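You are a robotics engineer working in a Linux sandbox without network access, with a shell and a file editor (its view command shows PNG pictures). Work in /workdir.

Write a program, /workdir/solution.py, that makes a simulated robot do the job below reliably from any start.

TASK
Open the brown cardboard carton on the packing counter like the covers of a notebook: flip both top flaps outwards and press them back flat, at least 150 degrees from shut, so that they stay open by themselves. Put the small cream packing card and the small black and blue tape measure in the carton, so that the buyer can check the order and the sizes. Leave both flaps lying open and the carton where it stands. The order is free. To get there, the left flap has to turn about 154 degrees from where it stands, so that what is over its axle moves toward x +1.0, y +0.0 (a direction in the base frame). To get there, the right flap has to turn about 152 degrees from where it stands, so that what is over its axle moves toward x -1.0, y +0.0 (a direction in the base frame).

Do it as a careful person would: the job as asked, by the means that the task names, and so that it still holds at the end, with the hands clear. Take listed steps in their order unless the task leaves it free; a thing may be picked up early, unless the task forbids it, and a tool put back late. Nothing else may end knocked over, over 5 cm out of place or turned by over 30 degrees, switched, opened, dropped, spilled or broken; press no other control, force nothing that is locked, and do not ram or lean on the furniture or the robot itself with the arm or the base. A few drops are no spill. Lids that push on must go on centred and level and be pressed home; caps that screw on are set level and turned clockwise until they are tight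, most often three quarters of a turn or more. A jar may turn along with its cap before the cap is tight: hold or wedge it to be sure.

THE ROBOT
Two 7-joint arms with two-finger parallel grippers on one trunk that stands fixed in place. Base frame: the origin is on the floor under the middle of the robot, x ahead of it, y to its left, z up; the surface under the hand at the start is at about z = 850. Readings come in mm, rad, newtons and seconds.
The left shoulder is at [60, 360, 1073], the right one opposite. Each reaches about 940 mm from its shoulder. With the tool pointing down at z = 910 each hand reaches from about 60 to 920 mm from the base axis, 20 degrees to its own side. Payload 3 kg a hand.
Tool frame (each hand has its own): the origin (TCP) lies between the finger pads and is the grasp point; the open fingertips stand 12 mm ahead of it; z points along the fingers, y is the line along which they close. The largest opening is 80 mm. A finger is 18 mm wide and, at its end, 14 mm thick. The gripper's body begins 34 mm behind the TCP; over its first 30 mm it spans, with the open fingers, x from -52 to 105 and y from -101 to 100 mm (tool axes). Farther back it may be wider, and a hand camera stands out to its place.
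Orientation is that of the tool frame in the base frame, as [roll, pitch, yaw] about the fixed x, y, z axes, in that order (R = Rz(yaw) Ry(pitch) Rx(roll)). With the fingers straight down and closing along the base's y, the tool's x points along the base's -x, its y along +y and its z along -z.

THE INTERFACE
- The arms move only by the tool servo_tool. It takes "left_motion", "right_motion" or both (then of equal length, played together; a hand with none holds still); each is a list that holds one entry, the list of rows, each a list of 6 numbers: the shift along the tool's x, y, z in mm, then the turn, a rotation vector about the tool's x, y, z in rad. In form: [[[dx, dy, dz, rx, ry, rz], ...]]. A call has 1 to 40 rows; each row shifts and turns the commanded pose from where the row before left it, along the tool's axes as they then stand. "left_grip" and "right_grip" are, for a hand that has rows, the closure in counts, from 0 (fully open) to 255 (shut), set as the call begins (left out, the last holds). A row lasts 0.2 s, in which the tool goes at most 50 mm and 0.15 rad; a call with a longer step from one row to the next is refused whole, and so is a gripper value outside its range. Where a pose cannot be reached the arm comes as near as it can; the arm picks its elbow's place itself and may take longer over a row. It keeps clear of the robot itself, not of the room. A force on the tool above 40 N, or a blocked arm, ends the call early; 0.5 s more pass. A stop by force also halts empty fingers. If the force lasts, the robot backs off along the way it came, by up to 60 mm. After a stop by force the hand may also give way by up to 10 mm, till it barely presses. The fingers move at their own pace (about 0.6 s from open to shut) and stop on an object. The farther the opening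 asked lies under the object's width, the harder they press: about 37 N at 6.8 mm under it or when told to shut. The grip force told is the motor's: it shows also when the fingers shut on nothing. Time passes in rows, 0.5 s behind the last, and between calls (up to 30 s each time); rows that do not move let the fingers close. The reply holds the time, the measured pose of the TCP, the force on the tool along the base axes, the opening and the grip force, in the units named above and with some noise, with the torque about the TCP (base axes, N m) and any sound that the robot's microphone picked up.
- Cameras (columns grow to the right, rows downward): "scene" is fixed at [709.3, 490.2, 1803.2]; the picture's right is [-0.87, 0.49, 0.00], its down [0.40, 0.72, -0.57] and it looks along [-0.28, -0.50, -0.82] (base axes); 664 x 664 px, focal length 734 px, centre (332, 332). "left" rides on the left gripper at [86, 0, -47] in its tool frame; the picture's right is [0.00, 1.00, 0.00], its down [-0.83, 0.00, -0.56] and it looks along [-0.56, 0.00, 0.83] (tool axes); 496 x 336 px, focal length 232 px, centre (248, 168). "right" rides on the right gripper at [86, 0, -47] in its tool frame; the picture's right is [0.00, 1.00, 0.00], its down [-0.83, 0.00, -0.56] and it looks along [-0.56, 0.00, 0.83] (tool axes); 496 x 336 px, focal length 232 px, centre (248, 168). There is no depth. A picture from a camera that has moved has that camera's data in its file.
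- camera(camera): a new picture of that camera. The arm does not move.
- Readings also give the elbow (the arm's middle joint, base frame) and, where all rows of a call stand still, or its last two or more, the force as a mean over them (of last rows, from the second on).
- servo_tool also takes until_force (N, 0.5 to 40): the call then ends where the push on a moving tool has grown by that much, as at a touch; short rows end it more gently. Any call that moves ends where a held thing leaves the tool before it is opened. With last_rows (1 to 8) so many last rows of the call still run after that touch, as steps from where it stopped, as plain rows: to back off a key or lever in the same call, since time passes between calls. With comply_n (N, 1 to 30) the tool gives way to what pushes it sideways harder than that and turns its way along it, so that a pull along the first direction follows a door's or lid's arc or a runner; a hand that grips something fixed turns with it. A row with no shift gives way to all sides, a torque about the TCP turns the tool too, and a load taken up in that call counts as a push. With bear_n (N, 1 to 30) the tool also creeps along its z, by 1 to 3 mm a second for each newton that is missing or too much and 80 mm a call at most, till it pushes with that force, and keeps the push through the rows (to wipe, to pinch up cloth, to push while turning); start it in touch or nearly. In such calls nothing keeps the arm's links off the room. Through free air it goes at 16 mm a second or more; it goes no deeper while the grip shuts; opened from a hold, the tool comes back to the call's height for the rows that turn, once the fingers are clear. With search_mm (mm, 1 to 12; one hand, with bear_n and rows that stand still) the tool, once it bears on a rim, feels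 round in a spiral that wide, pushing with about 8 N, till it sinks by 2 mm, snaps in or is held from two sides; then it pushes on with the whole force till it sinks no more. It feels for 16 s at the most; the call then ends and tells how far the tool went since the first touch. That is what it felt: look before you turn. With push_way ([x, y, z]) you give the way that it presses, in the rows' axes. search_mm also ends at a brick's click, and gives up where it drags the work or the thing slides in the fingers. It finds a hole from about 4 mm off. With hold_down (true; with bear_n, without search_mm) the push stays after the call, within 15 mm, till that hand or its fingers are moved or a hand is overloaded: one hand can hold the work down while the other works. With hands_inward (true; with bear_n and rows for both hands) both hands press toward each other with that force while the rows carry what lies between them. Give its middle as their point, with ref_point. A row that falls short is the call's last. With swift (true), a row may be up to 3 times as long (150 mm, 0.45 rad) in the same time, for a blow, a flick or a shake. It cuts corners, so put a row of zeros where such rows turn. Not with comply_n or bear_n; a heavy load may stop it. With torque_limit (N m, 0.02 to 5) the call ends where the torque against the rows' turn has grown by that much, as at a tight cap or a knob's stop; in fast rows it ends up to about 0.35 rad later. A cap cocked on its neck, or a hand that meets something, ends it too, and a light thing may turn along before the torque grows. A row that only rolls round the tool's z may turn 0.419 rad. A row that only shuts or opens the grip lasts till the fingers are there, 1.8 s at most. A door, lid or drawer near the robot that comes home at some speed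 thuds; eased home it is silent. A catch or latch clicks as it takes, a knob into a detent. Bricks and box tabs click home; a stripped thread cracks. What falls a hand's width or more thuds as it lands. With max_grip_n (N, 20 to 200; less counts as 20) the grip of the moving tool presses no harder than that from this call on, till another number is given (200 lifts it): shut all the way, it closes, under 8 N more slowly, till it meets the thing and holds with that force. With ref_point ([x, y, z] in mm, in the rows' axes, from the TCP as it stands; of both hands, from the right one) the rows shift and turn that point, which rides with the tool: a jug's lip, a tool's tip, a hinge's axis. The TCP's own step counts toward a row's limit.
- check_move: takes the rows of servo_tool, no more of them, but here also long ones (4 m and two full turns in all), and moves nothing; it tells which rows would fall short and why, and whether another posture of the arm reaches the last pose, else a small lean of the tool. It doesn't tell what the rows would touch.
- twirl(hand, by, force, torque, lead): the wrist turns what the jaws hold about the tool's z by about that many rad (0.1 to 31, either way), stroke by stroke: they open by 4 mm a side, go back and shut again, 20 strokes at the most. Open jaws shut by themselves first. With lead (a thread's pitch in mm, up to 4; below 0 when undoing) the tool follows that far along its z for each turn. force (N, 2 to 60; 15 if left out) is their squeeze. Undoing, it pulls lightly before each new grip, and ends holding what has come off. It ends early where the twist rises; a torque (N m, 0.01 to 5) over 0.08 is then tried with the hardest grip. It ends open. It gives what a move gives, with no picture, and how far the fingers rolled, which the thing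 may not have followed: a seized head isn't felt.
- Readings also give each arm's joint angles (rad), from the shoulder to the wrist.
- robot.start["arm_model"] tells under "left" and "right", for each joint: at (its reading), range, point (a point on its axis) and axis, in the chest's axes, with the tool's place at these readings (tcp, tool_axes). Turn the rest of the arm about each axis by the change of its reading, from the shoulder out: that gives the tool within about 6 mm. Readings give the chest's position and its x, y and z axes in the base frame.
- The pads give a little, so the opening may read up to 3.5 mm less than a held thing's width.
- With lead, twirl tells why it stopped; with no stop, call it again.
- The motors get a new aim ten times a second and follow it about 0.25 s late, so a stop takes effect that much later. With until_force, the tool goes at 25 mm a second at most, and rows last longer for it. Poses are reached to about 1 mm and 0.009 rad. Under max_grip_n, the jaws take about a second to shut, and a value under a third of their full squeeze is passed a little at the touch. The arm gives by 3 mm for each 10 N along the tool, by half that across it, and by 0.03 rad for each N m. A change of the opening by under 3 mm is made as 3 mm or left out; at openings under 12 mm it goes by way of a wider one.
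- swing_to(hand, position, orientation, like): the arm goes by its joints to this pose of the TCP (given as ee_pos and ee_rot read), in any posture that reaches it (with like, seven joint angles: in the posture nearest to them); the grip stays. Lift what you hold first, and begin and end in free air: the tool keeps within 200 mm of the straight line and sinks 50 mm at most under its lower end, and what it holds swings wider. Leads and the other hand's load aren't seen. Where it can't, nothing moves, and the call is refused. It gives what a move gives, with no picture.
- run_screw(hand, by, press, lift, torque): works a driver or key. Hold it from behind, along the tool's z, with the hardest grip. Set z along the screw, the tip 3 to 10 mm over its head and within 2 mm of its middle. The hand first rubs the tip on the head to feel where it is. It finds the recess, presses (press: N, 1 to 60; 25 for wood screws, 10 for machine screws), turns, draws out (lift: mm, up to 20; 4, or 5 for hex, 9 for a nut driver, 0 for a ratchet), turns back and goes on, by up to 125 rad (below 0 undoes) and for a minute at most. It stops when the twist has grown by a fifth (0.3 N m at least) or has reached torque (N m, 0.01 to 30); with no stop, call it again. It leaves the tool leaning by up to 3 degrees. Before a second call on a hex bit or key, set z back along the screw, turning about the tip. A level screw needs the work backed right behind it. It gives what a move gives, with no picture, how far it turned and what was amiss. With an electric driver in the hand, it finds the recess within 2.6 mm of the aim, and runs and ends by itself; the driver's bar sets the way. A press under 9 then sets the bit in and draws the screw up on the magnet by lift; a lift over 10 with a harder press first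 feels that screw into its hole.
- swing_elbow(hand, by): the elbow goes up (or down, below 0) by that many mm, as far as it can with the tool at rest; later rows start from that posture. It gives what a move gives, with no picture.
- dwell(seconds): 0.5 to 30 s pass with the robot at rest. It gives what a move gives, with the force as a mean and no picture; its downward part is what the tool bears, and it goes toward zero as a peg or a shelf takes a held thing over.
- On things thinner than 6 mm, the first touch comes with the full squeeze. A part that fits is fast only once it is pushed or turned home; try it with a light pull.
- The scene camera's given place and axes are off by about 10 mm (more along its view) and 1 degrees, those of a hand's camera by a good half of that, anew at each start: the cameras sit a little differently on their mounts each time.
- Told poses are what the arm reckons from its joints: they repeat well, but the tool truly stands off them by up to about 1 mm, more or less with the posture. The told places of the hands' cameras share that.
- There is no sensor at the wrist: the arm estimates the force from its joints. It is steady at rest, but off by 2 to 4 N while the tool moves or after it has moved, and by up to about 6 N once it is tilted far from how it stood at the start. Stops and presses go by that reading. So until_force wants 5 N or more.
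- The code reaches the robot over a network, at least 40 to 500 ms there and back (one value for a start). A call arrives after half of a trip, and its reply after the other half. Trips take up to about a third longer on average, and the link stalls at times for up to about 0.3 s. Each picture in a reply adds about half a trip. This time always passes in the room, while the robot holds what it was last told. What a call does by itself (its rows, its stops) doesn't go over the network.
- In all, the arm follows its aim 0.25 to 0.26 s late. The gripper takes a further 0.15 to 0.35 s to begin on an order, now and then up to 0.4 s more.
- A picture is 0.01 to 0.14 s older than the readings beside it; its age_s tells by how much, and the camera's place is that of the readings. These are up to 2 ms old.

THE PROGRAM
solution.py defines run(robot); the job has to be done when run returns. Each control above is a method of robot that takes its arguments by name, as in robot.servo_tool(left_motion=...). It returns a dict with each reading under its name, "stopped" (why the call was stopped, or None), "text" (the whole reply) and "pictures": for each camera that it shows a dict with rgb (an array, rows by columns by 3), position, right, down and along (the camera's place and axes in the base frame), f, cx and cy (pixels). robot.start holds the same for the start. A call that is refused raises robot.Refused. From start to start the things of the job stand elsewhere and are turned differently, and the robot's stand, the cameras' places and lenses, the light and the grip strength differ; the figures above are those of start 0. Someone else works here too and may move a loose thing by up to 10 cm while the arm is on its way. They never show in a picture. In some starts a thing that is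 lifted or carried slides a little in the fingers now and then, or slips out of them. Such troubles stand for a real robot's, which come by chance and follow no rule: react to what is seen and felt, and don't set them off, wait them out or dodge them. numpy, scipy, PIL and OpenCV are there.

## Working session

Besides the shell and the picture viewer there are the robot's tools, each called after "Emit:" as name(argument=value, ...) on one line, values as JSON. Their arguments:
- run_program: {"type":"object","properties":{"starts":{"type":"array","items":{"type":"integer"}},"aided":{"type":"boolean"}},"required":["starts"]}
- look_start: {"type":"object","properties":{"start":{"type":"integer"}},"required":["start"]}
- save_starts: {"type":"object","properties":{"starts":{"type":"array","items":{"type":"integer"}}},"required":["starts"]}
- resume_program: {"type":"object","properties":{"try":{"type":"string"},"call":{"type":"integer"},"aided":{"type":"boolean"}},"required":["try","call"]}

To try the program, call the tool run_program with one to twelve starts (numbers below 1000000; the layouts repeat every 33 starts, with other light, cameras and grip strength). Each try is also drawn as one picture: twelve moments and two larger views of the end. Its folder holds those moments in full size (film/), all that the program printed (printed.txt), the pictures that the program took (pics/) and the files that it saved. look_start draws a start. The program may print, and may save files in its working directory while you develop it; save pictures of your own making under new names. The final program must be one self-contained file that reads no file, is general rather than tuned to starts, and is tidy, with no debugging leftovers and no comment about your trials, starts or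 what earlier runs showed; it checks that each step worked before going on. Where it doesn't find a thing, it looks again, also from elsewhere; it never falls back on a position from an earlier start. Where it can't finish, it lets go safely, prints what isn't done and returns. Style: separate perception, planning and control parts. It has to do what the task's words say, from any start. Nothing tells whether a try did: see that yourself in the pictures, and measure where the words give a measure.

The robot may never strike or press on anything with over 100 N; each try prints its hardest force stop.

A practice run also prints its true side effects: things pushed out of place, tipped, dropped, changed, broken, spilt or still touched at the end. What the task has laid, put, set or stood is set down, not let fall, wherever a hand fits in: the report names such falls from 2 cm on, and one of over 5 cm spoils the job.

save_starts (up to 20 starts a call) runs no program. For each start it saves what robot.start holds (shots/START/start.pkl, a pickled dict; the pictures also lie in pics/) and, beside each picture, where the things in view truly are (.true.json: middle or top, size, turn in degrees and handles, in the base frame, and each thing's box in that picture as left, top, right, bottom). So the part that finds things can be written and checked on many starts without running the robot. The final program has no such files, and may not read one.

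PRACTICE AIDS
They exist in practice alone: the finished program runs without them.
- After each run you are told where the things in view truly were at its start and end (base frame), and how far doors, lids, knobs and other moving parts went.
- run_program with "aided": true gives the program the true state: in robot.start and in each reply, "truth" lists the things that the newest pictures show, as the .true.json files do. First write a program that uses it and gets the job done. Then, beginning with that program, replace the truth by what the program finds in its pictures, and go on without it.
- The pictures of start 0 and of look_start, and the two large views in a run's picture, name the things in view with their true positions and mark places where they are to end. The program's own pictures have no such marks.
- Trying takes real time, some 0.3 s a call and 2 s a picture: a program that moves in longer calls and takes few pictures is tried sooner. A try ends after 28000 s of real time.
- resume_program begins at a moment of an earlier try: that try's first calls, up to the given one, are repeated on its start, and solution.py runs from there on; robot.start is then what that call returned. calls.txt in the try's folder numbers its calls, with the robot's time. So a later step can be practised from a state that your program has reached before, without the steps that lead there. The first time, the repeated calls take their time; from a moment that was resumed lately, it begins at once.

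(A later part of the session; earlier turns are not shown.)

Emit:
run_program(starts=[278,280,282,284,285,286,288,290,291,294,296])

```text
start 278: the program ran to its end; ended at 214 s after 117 calls; force stops 0; side effects: none; picture: runs/078_start278/film.png
truly, at the start (base frame, mm): left flap middle [706.0, 50.0, 952.0], turned to 10.8 degrees (shut 0.0, open 170.0); right flap middle [584.0, 26.0, 954.0], turned to 12.9 degrees (shut 0.0, open 170.0); packing card middle [510.0, -370.0, 850.0], turned -90.0 degrees; unsealed red-marked Brivenn t-shirt carton middle [645.0, 38.0, 895.0], turned -169.0 degrees; tape measure middle [501.0, 350.0, 883.0], turned 20.0 degrees; lid middle [900.0, 150.0, 1060.0], turned -90.0 degrees; bagged t-shirt middle [644.0, 36.0, 917.0]; bagged t-shirt middle [644.0, 39.0, 892.0]; bagged t-shirt middle [645.0, 41.0, 867.0]; water bottle middle [900.0, 150.0, 956.0], turned -90.0 degrees; tumbler middle [900.0, 270.0, 896.0], turned -90.0 degrees
truly, at the end (base frame, mm): left flap middle [816.0, 74.0, 953.0], turned to 167.7 degrees (shut 0.0, open 170.0); right flap middle [473.0, 2.0, 954.0], turned to 167.3 degrees (shut 0.0, open 170.0); packing card middle [653.0, -129.0, 888.0], turned 12.0 degrees; unsealed red-marked Brivenn t-shirt carton middle [645.0, 38.0, 895.0], turned -168.0 degrees; tape measure middle [610.0, 198.0, 887.0], turned 12.0 degrees; rubber stamp middle [680.0, -280.0, 889.0], turned -90.0 degrees
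truly, parts that move: left flap turns from 0 (shut) to 170 (open) degrees: 10.8 at the start, 4.4 to 167.7 on the way, 167.7 at the end; right flap turns from 0 (shut) to 170 (open) degrees: 12.9 at the start, 12.9 to 167.3 on the way, 167.3 at the end; cash box key turns from 0 (shut) to 90 (open) degrees: 0 at the start, 0 to 0 on the way, 0 at the end; cash box lid turns from 0 (shut) to 105 (open) degrees: -0 at the start, -0 to -0 on the way, -0 at the end; top packing counter drawer slides from 0 (shut) to 488 (open) mm: 0 at the start, 0 to 0 on the way, 0 at the end
Done.

start 280: the program ran to its end; ended at 214 s after 118 calls; force stops 0; side effects: none; picture: runs/078_start280/film.png
truly, at the start (base frame, mm): left flap middle [641.0, 60.0, 952.0], turned to 10.8 degrees (shut 0.0, open 170.0); right flap middle [517.0, 59.0, 954.0], turned to 12.9 degrees (shut 0.0, open 170.0); packing card middle [460.0, -270.0, 850.0], turned -90.0 degrees; unsealed red-marked Brivenn t-shirt carton middle [579.0, 59.0, 895.0], turned -180.0 degrees; tape measure middle [406.0, 470.0, 883.0], turned 2.0 degrees; rubber stamp middle [630.0, -180.0, 889.0], turned -90.0 degrees; ink pad middle [810.0, -170.0, 858.0], turned -90.0 degrees; cash box lid middle [791.0, -410.0, 913.0], turned to -0.0 degrees (shut 0.0, open 105.0); bagged t-shirt middle [577.0, 57.0, 917.0]; cash box key middle [706.0, -409.0, 886.0], turned to 0.0 degrees (shut 0.0, open 90.0); bagged t-shirt middle [578.0, 60.0, 892.0]; cash box middle [790.0, -410.0, 880.0], turned 90.0 degrees; bagged t-shirt middle [579.0, 62.0, 867.0]; lid middle [850.0, 250.0, 1060.0], turned -90.0 degrees; tape dispenser middle [860.0, 30.0, 886.0], turned -90.0 degrees
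truly, at the end (base frame, mm): left flap middle [751.0, 61.0, 954.0], turned to 166.9 degrees (shut 0.0, open 170.0); right flap middle [402.0, 58.0, 954.0], turned to 166.7 degrees (shut 0.0, open 170.0); packing card middle [546.0, -106.0, 888.0], turned 0.0 degrees; unsealed red-marked Brivenn t-shirt carton middle [577.0, 59.0, 895.0], turned -180.0 degrees; tape measure middle [576.0, 223.0, 887.0], turned 1.0 degrees; lid middle [850.0, 250.0, 1060.0], turned -90.0 degrees; rubber stamp middle [630.0, -180.0, 889.0], turned -90.0 degrees
truly, parts that move: left flap turns from 0 (shut) to 170 (open) degrees: 10.8 at the start, 2.9 to 166.9 on the way, 166.9 at the end; right flap turns from 0 (shut) to 170 (open) degrees: 12.9 at the start, 12.9 to 166.7 on the way, 166.7 at the end; cash box lid turns from 0 (shut) to 105 (open) degrees: -0 at the start, -0 to -0 on the way, -0 at the end; cash box key turns from 0 (shut) to 90 (open) degrees: 0 at the start, 0 to 0 on the way, 0 at the end; top packing counter drawer slides from 0 (shut) to 488 (open) mm: 0 at the start, 0 to 0 on the way, 0 at the end
Done.

start 282: the program ran to its end; ended at 262 s after 135 calls; force stops 0; side effects: none; picture: runs/078_start282/film.png
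truly, at the start (base frame, mm): left flap middle [673.0, 3.0, 952.0], turned to 10.8 degrees (shut 0.0, open 170.0); right flap middle [549.0, 9.0, 954.0], turned to 12.9 degrees (shut 0.0, open 170.0); packing card middle [460.0, -420.0, 850.0], turned -90.0 degrees; unsealed red-marked Brivenn t-shirt carton middle [611.0, 6.0, 895.0], turned 177.0 degrees; tape measure middle [704.0, 320.0, 883.0], turned -60.0 degrees; rubber stamp middle [630.0, -330.0, 889.0], turned -90.0 degrees; bagged t-shirt middle [609.0, 4.0, 917.0]; lid middle [850.0, 100.0, 1060.0], turned -90.0 degrees; bagged t-shirt middle [610.0, 7.0, 892.0]; ink pad middle [810.0, -320.0, 858.0], turned -90.0 degrees
truly, at the end (base frame, mm): left flap middle [785.0, -5.0, 954.0], turned to 167.1 degrees (shut 0.0, open 170.0); right flap middle [437.0, 18.0, 956.0], turned to 164.7 degrees (shut 0.0, open 170.0); packing card middle [605.0, -158.0, 888.0], turned -4.0 degrees; unsealed red-marked Brivenn t-shirt carton middle [611.0, 7.0, 895.0], turned 176.0 degrees; tape measure middle [622.0, 168.0, 887.0], turned 176.0 degrees; rubber stamp middle [630.0, -330.0, 889.0], turned -90.0 degrees
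truly, parts that move: left flap turns from 0 (shut) to 170 (open) degrees: 10.8 at the start, 10.8 to 167.1 on the way, 167.1 at the end; right flap turns from 0 (shut) to 170 (open) degrees: 12.9 at the start, -0 to 164.7 on the way, 164.7 at the end; cash box key turns from 0 (shut) to 90 (open) degrees: 0 at the start, 0 to 0 on the way, 0 at the end; cash box lid turns from 0 (shut) to 105 (open) degrees: -0 at the start, -0 to -0 on the way, -0 at the end; top packing counter drawer slides from 0 (shut) to 488 (open) mm: 0 at the start, 0 to 0 on the way, 0 at the end
Done.

start 284: the program ran to its end; ended at 262 s after 148 calls; force stops 0; side effects: none; picture: runs/078_start284/film.png
truly, at the start (base frame, mm): left flap middle [572.0, 121.0, 952.0], turned to 10.8 degrees (shut 0.0, open 170.0); right flap middle [453.0, 85.0, 954.0], turned to 12.9 degrees (shut 0.0, open 170.0); packing card middle [410.0, -370.0, 850.0], turned -90.0 degrees; unsealed red-marked Brivenn t-shirt carton middle [513.0, 103.0, 895.0], turned -163.0 degrees; tape measure middle [530.0, 385.0, 883.0], turned 165.0 degrees; lid middle [800.0, 150.0, 1060.0], turned -90.0 degrees; bagged t-shirt middle [512.0, 100.0, 917.0]; iron plug middle [885.0, 490.0, 1050.0], turned -90.0 degrees; rubber stamp middle [580.0, -280.0, 889.0], turned -90.0 degrees; bagged t-shirt middle [512.0, 103.0, 892.0]; bagged t-shirt middle [512.0, 106.0, 867.0]; water bottle middle [800.0, 150.0, 956.0], turned -90.0 degrees; pen pot middle [810.0, 410.0, 899.0], turned -90.0 degrees; tumbler middle [800.0, 270.0, 896.0], turned -90.0 degrees
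truly, at the end (base frame, mm): left flap middle [680.0, 153.0, 955.0], turned to 165.8 degrees (shut 0.0, open 170.0); right flap middle [345.0, 53.0, 952.0], turned to 168.9 degrees (shut 0.0, open 170.0); packing card middle [555.0, -45.0, 892.0], turned 17.0 degrees; unsealed red-marked Brivenn t-shirt carton middle [513.0, 103.0, 895.0], turned -163.0 degrees; tape measure middle [466.0, 259.0, 887.0], turned 17.0 degrees
truly, parts that move: left flap turns from 0 (shut) to 170 (open) degrees: 10.8 at the start, 2.4 to 165.8 on the way, 165.8 at the end; right flap turns from 0 (shut) to 170 (open) degrees: 12.9 at the start, 12.9 to 168.9 on the way, 168.9 at the end; cash box key turns from 0 (shut) to 90 (open) degrees: 0 at the start, 0 to 0 on the way, 0 at the end; cash box lid turns from 0 (shut) to 105 (open) degrees: -0 at the start, -0 to -0 on the way, -0 at the end; iron heat dial turns from 0 (shut) to 270 (open) degrees: 0 at the start, 0 to 0 on the way, 0 at the end; top packing counter drawer slides from 0 (shut) to 488 (open) mm: 0 at the start, 0 to 0 on the way, 0 at the end
put the card in: the card still lies on the counter
Done.

start 285: the program ran to its end; ended at 276 s after 174 calls; force stops 0; side effects: none; picture: runs/078_start285/film.png
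truly, at the start (base frame, mm): left flap middle [621.0, 96.0, 952.0], turned to 10.8 degrees (shut 0.0, open 170.0); right flap middle [503.0, 60.0, 954.0], turned to 12.9 degrees (shut 0.0, open 170.0); packing card middle [410.0, -320.0, 850.0], turned -90.0 degrees; unsealed red-marked Brivenn t-shirt carton middle [562.0, 78.0, 895.0], turned -163.0 degrees; tape measure middle [440.0, 401.0, 883.0], turned -117.0 degrees; lid middle [800.0, 200.0, 1060.0], turned -90.0 degrees; bagged t-shirt middle [561.0, 75.0, 917.0]; rubber stamp middle [580.0, -230.0, 889.0], turned -90.0 degrees; bagged t-shirt middle [561.0, 78.0, 892.0]; bagged t-shirt middle [561.0, 81.0, 867.0]; ink pad middle [760.0, -220.0, 858.0], turned -90.0 degrees; water bottle middle [800.0, 200.0, 956.0], turned -90.0 degrees; tape dispenser middle [810.0, -20.0, 886.0], turned -90.0 degrees; tumbler middle [800.0, 320.0, 896.0], turned -90.0 degrees; iron plug middle [885.0, 540.0, 1050.0], turned -90.0 degrees; pen pot middle [810.0, 460.0, 899.0], turned -90.0 degrees
truly, at the end (base frame, mm): left flap middle [730.0, 130.0, 954.0], turned to 166.3 degrees (shut 0.0, open 170.0); right flap middle [396.0, 27.0, 952.0], turned to 168.7 degrees (shut 0.0, open 170.0); packing card middle [609.0, -80.0, 888.0], turned 17.0 degrees; unsealed red-marked Brivenn t-shirt carton middle [563.0, 79.0, 895.0], turned -163.0 degrees; tape measure middle [515.0, 234.0, 887.0], turned -164.0 degrees; rubber stamp middle [580.0, -230.0, 889.0], turned -90.0 degrees; lid middle [800.0, 200.0, 1060.0], turned -90.0 degrees
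truly, parts that move: left flap turns from 0 (shut) to 170 (open) degrees: 10.8 at the start, 3.6 to 166.3 on the way, 166.3 at the end; right flap turns from 0 (shut) to 170 (open) degrees: 12.9 at the start, 12.9 to 168.7 on the way, 168.7 at the end; cash box key turns from 0 (shut) to 90 (open) degrees: 0 at the start, 0 to 0 on the way, 0 at the end; cash box lid turns from 0 (shut) to 105 (open) degrees: -0 at the start, -0 to -0 on the way, -0 at the end; top packing counter drawer slides from 0 (shut) to 488 (open) mm: 0 at the start, 0 to 0 on the way, 0 at the end
put the card in: there is no room for the hand, or no arm reaches
put the card in: there is no room for the hand, or no arm reaches
put the card in: there is no room for the hand, or no arm reaches
put the card in: there is no room for the hand, or no arm reaches
put the card in: there is no room for the hand, or no arm reaches
Done.

start 286: the program ran to its end; ended at 303 s after 171 calls; force stops 0; side effects: none; picture: runs/078_start286/film.png
truly, at the start (base frame, mm): left flap middle [668.0, 113.0, 952.0], turned to 10.8 degrees (shut 0.0, open 170.0); right flap middle [552.0, 159.0, 954.0], turned to 12.9 degrees (shut 0.0, open 170.0); packing card middle [460.0, -370.0, 850.0], turned -90.0 degrees; unsealed red-marked Brivenn t-shirt carton middle [610.0, 136.0, 895.0], turned 159.0 degrees; tape measure middle [385.0, 332.0, 883.0], turned 132.0 degrees; bagged t-shirt middle [608.0, 135.0, 917.0]; lid middle [850.0, 150.0, 1060.0], turned -90.0 degrees; iron plug middle [935.0, 490.0, 1050.0], turned -90.0 degrees
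truly, at the end (base frame, mm): left flap middle [770.0, 72.0, 955.0], turned to 166.0 degrees (shut 0.0, open 170.0); right flap middle [445.0, 202.0, 955.0], turned to 165.3 degrees (shut 0.0, open 170.0); packing card middle [542.0, -15.0, 888.0], turned -22.0 degrees; unsealed red-marked Brivenn t-shirt carton middle [607.0, 137.0, 895.0], turned 158.0 degrees; tape measure middle [666.0, 289.0, 887.0], turned 156.0 degrees; rubber stamp middle [630.0, -280.0, 889.0], turned -90.0 degrees
truly, parts that move: left flap turns from 0 (shut) to 170 (open) degrees: 10.8 at the start, 10.8 to 166 on the way, 166 at the end; right flap turns from 0 (shut) to 170 (open) degrees: 12.9 at the start, -0 to 165.3 on the way, 165.3 at the end; iron heat dial turns from 0 (shut) to 270 (open) degrees: 0 at the start, 0 to 0 on the way, 0 at the end; top packing counter drawer slides from 0 (shut) to 488 (open) mm: 0 at the start, 0 to 0 on the way, 0 at the end; cash box key turns from 0 (shut) to 90 (open) degrees: 0 at the start, 0 to 0 on the way, 0 at the end; cash box lid turns from 0 (shut) to 105 (open) degrees: -0 at the start, -0 to -0 on the way, -0 at the end
Done.

start 288: the program ran to its end; ended at 288 s after 147 calls; force stops 0; side effects: none; picture: runs/078_start288/film.png
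truly, at the start (base frame, mm): left flap middle [696.0, 40.0, 952.0], turned to 10.8 degrees (shut 0.0, open 170.0); right flap middle [573.0, 56.0, 954.0], turned to 12.9 degrees (shut 0.0, open 170.0); packing card middle [460.0, -320.0, 850.0], turned -90.0 degrees; unsealed red-marked Brivenn t-shirt carton middle [635.0, 48.0, 895.0], turned 173.0 degrees; tape measure middle [429.0, 395.0, 883.0], turned 21.0 degrees; lid middle [850.0, 200.0, 1060.0], turned -90.0 degrees; bagged t-shirt middle [633.0, 46.0, 917.0]; bagged t-shirt middle [634.0, 49.0, 892.0]; water bottle middle [850.0, 200.0, 956.0], turned -90.0 degrees; rubber stamp middle [630.0, -230.0, 889.0], turned -90.0 degrees; tumbler middle [850.0, 320.0, 896.0], turned -90.0 degrees
truly, at the end (base frame, mm): left flap middle [806.0, 26.0, 951.0], turned to 170.0 degrees (shut 0.0, open 170.0); right flap middle [459.0, 71.0, 956.0], turned to 164.4 degrees (shut 0.0, open 170.0); packing card middle [578.0, -111.0, 889.0], turned -7.0 degrees; unsealed red-marked Brivenn t-shirt carton middle [632.0, 49.0, 895.0], turned 173.0 degrees; tape measure middle [651.0, 210.0, 887.0], turned -7.0 degrees; lid middle [857.0, 244.0, 1060.0], turned -90.0 degrees; rubber stamp middle [630.0, -230.0, 889.0], turned -90.0 degrees
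truly, parts that move: left flap turns from 0 (shut) to 170 (open) degrees: 10.8 at the start, 10.4 to 170 on the way, 170 at the end; right flap turns from 0 (shut) to 170 (open) degrees: 12.9 at the start, 0 to 164.4 on the way, 164.4 at the end; cash box key turns from 0 (shut) to 90 (open) degrees: 0 at the start, 0 to 0 on the way, 0 at the end; cash box lid turns from 0 (shut) to 105 (open) degrees: -0 at the start, -0 to -0 on the way, -0 at the end; top packing counter drawer slides from 0 (shut) to 488 (open) mm: 0 at the start, 0 to 0 on the way, 0 at the end
Done.

start 290: the program ran to its end; ended at 426 s after 286 calls; force stops 0; side effects: packing slip was dropped, not set down; packing card was let fall 79 cm into its place; picture: runs/078_start290/film.png
truly, at the start (base frame, mm): left flap middle [532.0, 100.0, 952.0], turned to 10.8 degrees (shut 0.0, open 170.0); right flap middle [408.0, 100.0, 954.0], turned to 12.9 degrees (shut 0.0, open 170.0); packing card middle [360.0, -320.0, 850.0], turned -90.0 degrees; unsealed red-marked Brivenn t-shirt carton middle [470.0, 100.0, 895.0], turned -180.0 degrees; tape measure middle [424.0, 371.0, 883.0], turned 163.0 degrees; lid middle [750.0, 200.0, 1060.0], turned -90.0 degrees; rubber stamp middle [530.0, -230.0, 889.0], turned -90.0 degrees; iron plug middle [835.0, 540.0, 1050.0], turned -90.0 degrees; bagged t-shirt middle [468.0, 98.0, 917.0]; pen pot middle [760.0, 460.0, 899.0], turned -90.0 degrees; water bottle middle [750.0, 200.0, 956.0], turned -90.0 degrees; tumbler middle [750.0, 320.0, 896.0], turned -90.0 degrees; bagged t-shirt middle [469.0, 101.0, 892.0]; ink pad middle [710.0, -220.0, 858.0], turned -90.0 degrees; bagged t-shirt middle [470.0, 103.0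, 867.0]; handkerchief middle [429.0, 682.0, 863.0], its own corners [[604.0, 498.0, 865.0], [608.0, 835.0, 862.0], [273.0, 852.0, 864.0], [269.0, 515.0, 863.0]], 100% lying open
truly, at the end (base frame, mm): left flap middle [643.0, 100.0, 956.0], turned to 165.2 degrees (shut 0.0, open 170.0); right flap middle [294.0, 100.0, 953.0], turned to 167.7 degrees (shut 0.0, open 170.0); packing card middle [183.0, -142.0, 46.0], turned 162.0 degrees; unsealed red-marked Brivenn t-shirt carton middle [469.0, 100.0, 895.0], turned -180.0 degrees; tape measure middle [467.0, 262.0, 887.0], turned 180.0 degrees; rubber stamp middle [530.0, -230.0, 889.0], turned -90.0 degrees
truly, parts that move: left flap turns from 0 (shut) to 170 (open) degrees: 10.8 at the start, 2.5 to 165.2 on the way, 165.2 at the end; right flap turns from 0 (shut) to 170 (open) degrees: 12.9 at the start, 12.9 to 167.7 on the way, 167.7 at the end; cash box key turns from 0 (shut) to 90 (open) degrees: 0 at the start, 0 to 0 on the way, 0 at the end; cash box lid turns from 0 (shut) to 105 (open) degrees: -0 at the start, -0 to -0 on the way, -0 at the end; top packing counter drawer slides from 0 (shut) to 488 (open) mm: 0 at the start, 0 to 0 on the way, 0 at the end; iron heat dial turns from 0 (shut) to 270 (open) degrees: 0 at the start, 0 to 0 on the way, 0 at the end
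put the card in: stopped in row 3 (right hand): the arm was blocked (arm near the robot's body); the commanded pose is now the measured one
put the card in: the card is not in sight
put the card in: the card is not in sight
put the card in: the card is not in sight
put the card in: the card is not in sight
put the card in: the card is not in sight
put the card in: the card is not in sight
put the card in: the card is not in sight
Not done: put the card in

start 291: the program ran to its end; ended at 275 s after 147 calls; force stops 0; side effects: none; picture: runs/078_start291/film.png
truly, at the start (base frame, mm): left flap middle [715.0, -52.0, 952.0], turned to 10.8 degrees (shut 0.0, open 170.0); right flap middle [592.0, -34.0, 954.0], turned to 12.9 degrees (shut 0.0, open 170.0); packing card middle [460.0, -420.0, 850.0], turned -90.0 degrees; unsealed red-marked Brivenn t-shirt carton middle [654.0, -43.0, 895.0], turned 172.0 degrees; tape measure middle [563.0, 256.0, 883.0], turned -66.0 degrees; lid middle [850.0, 100.0, 1060.0], turned -90.0 degrees; bagged t-shirt middle [652.0, -44.0, 917.0]; bagged t-shirt middle [653.0, -42.0, 892.0]; water bottle middle [850.0, 100.0, 956.0], turned -90.0 degrees; bagged t-shirt middle [655.0, -40.0, 867.0]; tumbler middle [850.0, 220.0, 896.0], turned -90.0 degrees; rubber stamp middle [630.0, -330.0, 889.0], turned -90.0 degrees
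truly, at the end (base frame, mm): left flap middle [824.0, -71.0, 952.0], turned to 168.7 degrees (shut 0.0, open 170.0); right flap middle [479.0, -14.0, 955.0], turned to 166.0 degrees (shut 0.0, open 170.0); packing card middle [634.0, -206.0, 888.0], turned -9.0 degrees; unsealed red-marked Brivenn t-shirt carton middle [652.0, -43.0, 895.0], turned 171.0 degrees; tape measure middle [678.0, 120.0, 887.0], turned 170.0 degrees; lid middle [858.0, 145.0, 1060.0], turned -90.0 degrees; rubber stamp middle [630.0, -330.0, 889.0], turned -90.0 degrees
truly, parts that move: left flap turns from 0 (shut) to 170 (open) degrees: 10.8 at the start, 10.8 to 168.7 on the way, 168.7 at the end; right flap turns from 0 (shut) to 170 (open) degrees: 12.9 at the start, 0.1 to 166 on the way, 166 at the end; cash box key turns from 0 (shut) to 90 (open) degrees: 0 at the start, 0 to 0 on the way, 0 at the end; cash box lid turns from 0 (shut) to 105 (open) degrees: -0 at the start, -0 to -0 on the way, -0 at the end; top packing counter drawer slides from 0 (shut) to 488 (open) mm: 0 at the start, 0 to 0 on the way, 0 at the end
Done.

start 294: the program ran to its end; ended at 453 s after 235 calls; force stops 0; side effects: none; picture: runs/078_start294/film.png
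truly, at the start (base frame, mm): left flap middle [691.0, -130.0, 952.0], turned to 10.8 degrees (shut 0.0, open 170.0); right flap middle [568.0, -114.0, 954.0], turned to 12.9 degrees (shut 0.0, open 170.0); packing card middle [510.0, -470.0, 850.0], turned -90.0 degrees; unsealed red-marked Brivenn t-shirt carton middle [630.0, -122.0, 895.0], turned 172.0 degrees; tape measure middle [635.0, 201.0, 883.0], turned -99.0 degrees; lid middle [900.0, 50.0, 1060.0], turned -90.0 degrees; bagged t-shirt middle [628.0, -124.0, 917.0]; bagged t-shirt middle [629.0, -121.0, 892.0]; bagged t-shirt middle [631.0, -119.0, 867.0]; water bottle middle [900.0, 50.0, 956.0], turned -90.0 degrees; rubber stamp middle [680.0, -380.0, 889.0], turned -90.0 degrees
truly, at the end (base frame, mm): left flap middle [802.0, -147.0, 951.0], turned to 170.0 degrees (shut 0.0, open 170.0); right flap middle [456.0, -97.0, 956.0], turned to 164.8 degrees (shut 0.0, open 170.0); packing card middle [611.0, -286.0, 889.0], turned -8.0 degrees; unsealed red-marked Brivenn t-shirt carton middle [629.0, -122.0, 895.0], turned 172.0 degrees; tape measure middle [584.0, -29.0, 944.0], turned -10.0 degrees; rubber stamp middle [680.0, -380.0, 889.0], turned -90.0 degrees
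truly, parts that move: left flap turns from 0 (shut) to 170 (open) degrees: 10.8 at the start, 10.8 to 170 on the way, 170 at the end; right flap turns from 0 (shut) to 170 (open) degrees: 12.9 at the start, -0 to 164.8 on the way, 164.8 at the end; cash box key turns from 0 (shut) to 90 (open) degrees: 0 at the start, 0 to 0 on the way, 0 at the end; cash box lid turns from 0 (shut) to 105 (open) degrees: -0 at the start, -0 to -0 on the way, -0 at the end; top packing counter drawer slides from 0 (shut) to 488 (open) mm: 0 at the start, 0 to 0 on the way, 0 at the end
put the tape measure in: it has slipped out of the fingers
put the tape measure in: there is no room for the hand, or no arm reaches
put the tape measure in: it has slipped out of the fingers
Done.

start 296: the program ran to its end; ended at 273 s after 157 calls; force stops 0; side effects: none; picture: runs/078_start296/film.png
truly, at the start (base frame, mm): left flap middle [532.0, 50.0, 952.0], turned to 10.8 degrees (shut 0.0, open 170.0); right flap middle [408.0, 50.0, 954.0], turned to 12.9 degrees (shut 0.0, open 170.0); packing card middle [360.0, -370.0, 850.0], turned -90.0 degrees; unsealed red-marked Brivenn t-shirt carton middle [470.0, 50.0, 895.0], turned -180.0 degrees; tape measure middle [455.0, 298.0, 883.0], turned -12.0 degrees; lid middle [750.0, 150.0, 1060.0], turned -90.0 degrees; bagged t-shirt middle [468.0, 48.0, 917.0]; bagged t-shirt middle [469.0, 51.0, 892.0]; water bottle middle [750.0, 150.0, 956.0], turned -90.0 degrees; bagged t-shirt middle [470.0, 53.0, 867.0]; rubber stamp middle [530.0, -280.0, 889.0], turned -90.0 degrees; tumbler middle [750.0, 270.0, 896.0], turned -90.0 degrees; ink pad middle [710.0, -270.0, 858.0], turned -90.0 degrees
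truly, at the end (base frame, mm): left flap middle [648.0, 50.0, 954.0], turned to 167.0 degrees (shut 0.0, open 170.0); right flap middle [298.0, 50.0, 952.0], turned to 168.5 degrees (shut 0.0, open 170.0); packing card middle [479.0, -114.0, 888.0], turned 0.0 degrees; unsealed red-marked Brivenn t-shirt carton middle [474.0, 50.0, 895.0], turned -180.0 degrees; tape measure middle [474.0, 216.0, 887.0], turned -180.0 degrees; rubber stamp middle [530.0, -280.0, 889.0], turned -90.0 degrees
truly, parts that move: left flap turns from 0 (shut) to 170 (open) degrees: 10.8 at the start, 2.3 to 167 on the way, 167 at the end; right flap turns from 0 (shut) to 170 (open) degrees: 12.9 at the start, 12.9 to 168.5 on the way, 168.5 at the end; cash box key turns from 0 (shut) to 90 (open) degrees: 0 at the start, 0 to 0 on the way, 0 at the end; cash box lid turns from 0 (shut) to 105 (open) degrees: -0 at the start, -0 to -0 on the way, -0 at the end; top packing counter drawer slides from 0 (shut) to 488 (open) mm: 0 at the start, 0 to 0 on the way, 0 at the end; shop scale tare button slides from 0 (shut) to 2 (open) mm: -0 at the start, -0 to -0 on the way, -0 at the end
put the tape measure in: the tape is not where it was
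put the card in: stopped in row 14 (right hand): the force on the tool changed by as much as was asked; the commanded pose now lies on the row's line, as far along as the tool got
Done.
```

```bash
cd /workdir; python3 dev/scan.py 078; awk '/^put_card/{f=1} f' runs/078_start290/log.txt | cut -c1-260 | head -60
```

```text
078_start278 L14 F-1l c70 r40 | F1l c36 r40 | Tl c98 r10 | Cr c121 r6
078_start280 L16 F-1l c37 r40 | F1r c37 r40 | Tl c88 r10 | Cr c135 r5
078_start282 L18 Bl c3 r40 | F1r c39 r40 | F-1r c68 r40 | Tl c106 r10 | Cr c159 r7
078_start284 L20 F-1l c42 r40 | F1l c31 r40 | Tl c110 r10 | Cr c87 r6!the card still lies on the c | Cr c138 r4
078_start285 L21 F-1l c43 r40 | F1l c31 r39 | Tl c76 r10 | Cr c164 r12 chk2!there is no room for the han | Cr c65 r6 chk3!there is no room for the han | Cr c69 r6 chk3!there is no room for the han | Cr c100 r7 chk3!there is no room for the han | Cr c65 r6 chk3!there is no room for the han | Cr c164 r3
078_start286 L22 Bl c3 r36 | F1r c37 r40 | Tl c351 r40 | F-1l c36 r25 | Tl c78 r10 | Cr c141 r8
078_start288 L24 Bl c3 r40 | F1r c36 r40 | F-1l c79 r40 | Tl c87 r10 | Cr c130 r5
078_start290 L26 F-1l c36 r40 | F1r c31 r40 | Tl c77 r10 | Cr c79 r10!stopped in row 3 (right hand | C c0 r99!the card is not in sight | C c0 r99!the card is not in sight | C c0 r99!the card is not in sight | C c0 r99 sw2!the card is not in sight | C c0 r99!the card is not in sight | C c0 r99!the card is not in sight | C c0 r99!the card is not in sight
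078_start291 L27 Bl c3 r40 | F1r c39 r40 | F-1r c68 r40 | Tl c123 r6 | Cr c129 r11
078_start294 L30 Bl c3 r40 | F1r c43 r40 | F-1r c46 r40 | Tl c93 r10!it has slipped out of the fi | Tr c166 r6 chk36!there is no room for the han | Tl c195 r5 tw=2.6!it has slipped out of the fi | Tl c299 r34 | Cr c120 r8
078_start296 L32 F-1l c38 r40 | F1r c32 r40 | Tl c118 r13!the tape is not where it was | Tl c144 r7 | Cr c82 r1!stopped in row 14 (right han | Cr c114 r4 sw1
put_card
    plan right [ 213.  -192.   939.4] z [0.63, -0.64, -0.44] cost 79 room 13 open 80 8.6s
    plan right [ 382.  -320.2  969.4] z [-0.5, 0.0, -0.87] cost 0 room 22 open 80 0.9s
      #69 146.3 r 14 [ 381.7 -320.4  969.5] F [-2.2, 2.5, 0.7] w 79.4 q [ 0.4 -0.2 -0.3  2.5 -0.   1.3  0.1] ez 1398.0 
    [20] find_card 1 [ 360.9 -320.1  850.5] 0  0.0s
    plan right [ 383.2 -320.1  969.4] z [-0.5, -0.0, -0.87] cost 0 room 21 open 80 1.1s
      #72 148.2 r 1 [ 383.4 -319.6  969.5] F [-2.3, 2.5, 0.5] w 79.4 q [ 0.4 -0.2 -0.3  2.5 -0.   1.3  0.1] ez 1398.0 
      #73 149.8 r 4 [ 382.6 -319.9  883.9] F [0.0, 0.8, -0.1] w 79.4 q [ 0.4 -0.  -0.3  2.6  0.1  1.1  0.1] ez 1389.9 
      #74 151.1 r 3 [ 384.  -320.4  869.6] F [-0.1, 0.7, 1.2] w 79.4 q [ 0.4  0.  -0.3  2.6  0.1  1.   0.1] ez 1386.0 
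    [21] find_card 1 [ 361.4 -319.8  850.5] 0  0.0s
      #76 153.5 r 6 [ 384.5 -320.2  865.3] F [-1.4, 0.5, 7.7] w 79.4 q [ 0.4  0.  -0.3  2.6  0.1  1.   0. ] ez 1385.0 
      #77 157.7 r 17 [ 275.5 -248.1  865.5] F [1.1, -1.3, 7.1] w 79.4 q [ 0.5 -0.2 -0.2  2.9  0.2  0.9  0.2] ez 1398.8 
      #78 159.5 r 5 [ 274.5 -249.1  967.8] F [-0.8, 1.5, -0.2] w 79.4 q [ 0.5 -0.5 -0.2  2.8  0.1  1.3  0.3] ez 1388.9 
    [22] find_card 1 [ 267.8 -257.4  850.5] 1  0.0s
    plan right [ 290.  -256.8  969.4] z [-0.5, -0.01, -0.87] cost 0 room 38 open 80 0.7s
      #81 161.2 r 1 [ 290.2 -256.5  969.9] F [-1.8, 1.3, 0.2] w 79.4 q [ 0.5 -0.5 -0.2  2.8  0.1  1.3  0.3] ez 1393.0 
    [23] find_card 1 [ 268.1 -257.4  850.5] 2  0.0s
    plan right [ 290.3 -256.7  969.4] z [-0.5, -0.01, -0.87] cost 0 room 38 open 80 0.7s
      #84 162.8 r 1 [ 290.  -256.1  968.7] F [-1.5, 1.8, 0.1] w 79.4 q [ 0.5 -0.5 -0.2  2.8  0.1  1.3  0.3] ez 1392.0 
      #85 164.4 r 4 [ 290.4 -257.   884.9] F [-1.3, 0.8, 0.4] w 79.4 q [ 0.5 -0.2 -0.2  2.8  0.1  1.   0.2] ez 1399.0 
      #86 166.0 r 4 [ 290.4 -256.4  869.5] F [-1.5, 1.0, 0.1] w 79.4 q [ 0.5 -0.2 -0.2  2.8  0.1  1.   0.2] ez 1398.0 
    [24] find_card 1 [ 268.1 -257.2  850.5] 2  0.0s
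      #88 168.4 r 6 [ 290.6 -256.4  865.4] F [-2.8, 0.6, 7.1] w 79.4 q [ 0.5 -0.2 -0.2  2.8  0.1  1.   0.2] ez 1398.1 
      #89 169.7 r 3 [ 275.5 -247.7  865.5] F [0.9, 0.7, 6.1] w 79.4 q [ 0.5 -0.2 -0.2  2.9  0.2  0.9  0.2] ez 1399.0 
      #90 171.7 r 5 [ 274.  -248.   967.8] F [-0.8, 2.7, 0.4] w 79.4 q [ 0.5 -0.5 -0.1  2.8  0.1  1.3  0.3] ez 1390.2 
    [25] find_card 1 [ 255.1 -248.4  850.5] 0  0.0s
    plan right [ 215.8 -192.5  939.4] z [0.63, -0.64, -0.44] cost 65 room 10 open 80 1.0s
      #93 177.3 r 21 [ 216.2 -192.4  938.6] F [-2.6, -0.1, -1.5] w 79.4 q [ 0.8 -0.4  0.7  2.9 -0.6  1.3  0.6] ez 1391.0 
    [26] find_card 1 [ 253.7 -247.4  850.5] 0  0.0s
      #95 182.9 r 14 [ 249.7 -222.2  869.8] F [-2.7, 0.1, -0.2] w 79.4 q [ 0.6 -0.   0.7  2.9 -1.   1.2  0.9] ez 1391.9 
      #96 184.2 r 5 [ 249.4 -222.1  876.7] F [-2.5, 0.3, -0.4] w 79.4 q [ 0.6 -0.1  0.7  3.  -0.9  1.2  0.9] ez 1394.1 stopped in row 3 (right hand): the arm was blocked (arm near the robot's body); the commanded pose is now the 
  SETBACK stopped in row 3 (right hand): the arm was blocked (arm near the robot's body); the commanded pose is now the measured one
      #97 186.4 r 7 [ 236.8 -209.2  945.7] F [-1.4, -0.4, -0.5] w 79.4 q [ 0.8 -0.4  0.7  3.  -0.7  1.3  0.6] ez 1387.0 
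      #99 190.4 r 15 [ 382.9 -197.  1294.4] F [0.1, 2.1, 0.6] w 79.4 q [ 0.8 -0.6 -0.2  2.  -0.   1.7 -0.4] ez 1382.0 
      #100 192.6 r 3 [ 382.8 -196.9 1294.4] F [0.0, 2.1, 0.6] w 0.0 q [ 0.8 -0.6 -0.2  2.  -0.   1.7 -0.4] ez 1382.0 
take_stock
    [27] find_carton 2 [467.  100.5   0.1 164.6 167.5] 0.1s
    [28] find_card 2 None 0.1s
    [29] find_bottle 2 [749.4 197.4] true None 0.0s
      #103 196.4 r 10 [ 383.9 -193.5 1196.4] F [-2.4, 1.6, -0.3] w 0.0 q [ 0.6 -0.1 -0.2  1.8  0.2  2.2  0.5] ez 1394.1 
    [30] find_card 9 None 0.5s
      #117 214.9 r 9 [ 383.5 -302.7 1196.1] F [-2.2, 2.7, 1.2] w 0.0 q [ 0.6 -0.2 -0.5  2.   0.1  2.2  0.1] ez 1396.9 
    [31] find_card 9 None 0.5s
      #131 236.2 r 11 [ 478.3 -248.6 1192.6] F [-2.4, 2.7, 0.5] w 0.0 q [-0.3  0.4  0.6  1.4  0.2  2.4  0.4] ez 1346.0 
    [32] find_card 9 None 0.5s
put_card
  SETBACK the card is not in sight
take_stock
    [33] find_carton 2 [467.2 100.5   0.1 164.8 167.9] 0.1s
    [34] find_card 2 None 0.1s
    [35] find_bottle 2 [747.1 199.8] true None 0.0s
      #147 255.3 r 10 [ 382.8 -193.6 1196.6] F [-2.3, 2.1, 0.3] w 0.0 q [-0.3 -0.1  0.6  1.8  0.2  2.2  0.4] ez 1394.1 
    [36] find_card 9 None 0.5s
      #161 274.0 r 10 [ 383.4 -302.5 1196.1] F [-2.3, 2.6, 1.9] w 0.0 q [-0.3 -0.2  0.3  2.   0.2  2.2 -0. ] ez 1397.9 
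    [37] find_card 9 None 0.5s
      #175 292.9 r 11 [ 479.6 -247.8 1193.6] F [-2.9, 2.2, 0.4] w 0.0 q [ 0.4  0.3 -0.3  1.4  0.2  2.5  0.2] ez 1347.1 
    [38] find_card 9 None 0.5s
put_card
  SETBACK the card is not in sight
take_stock
```

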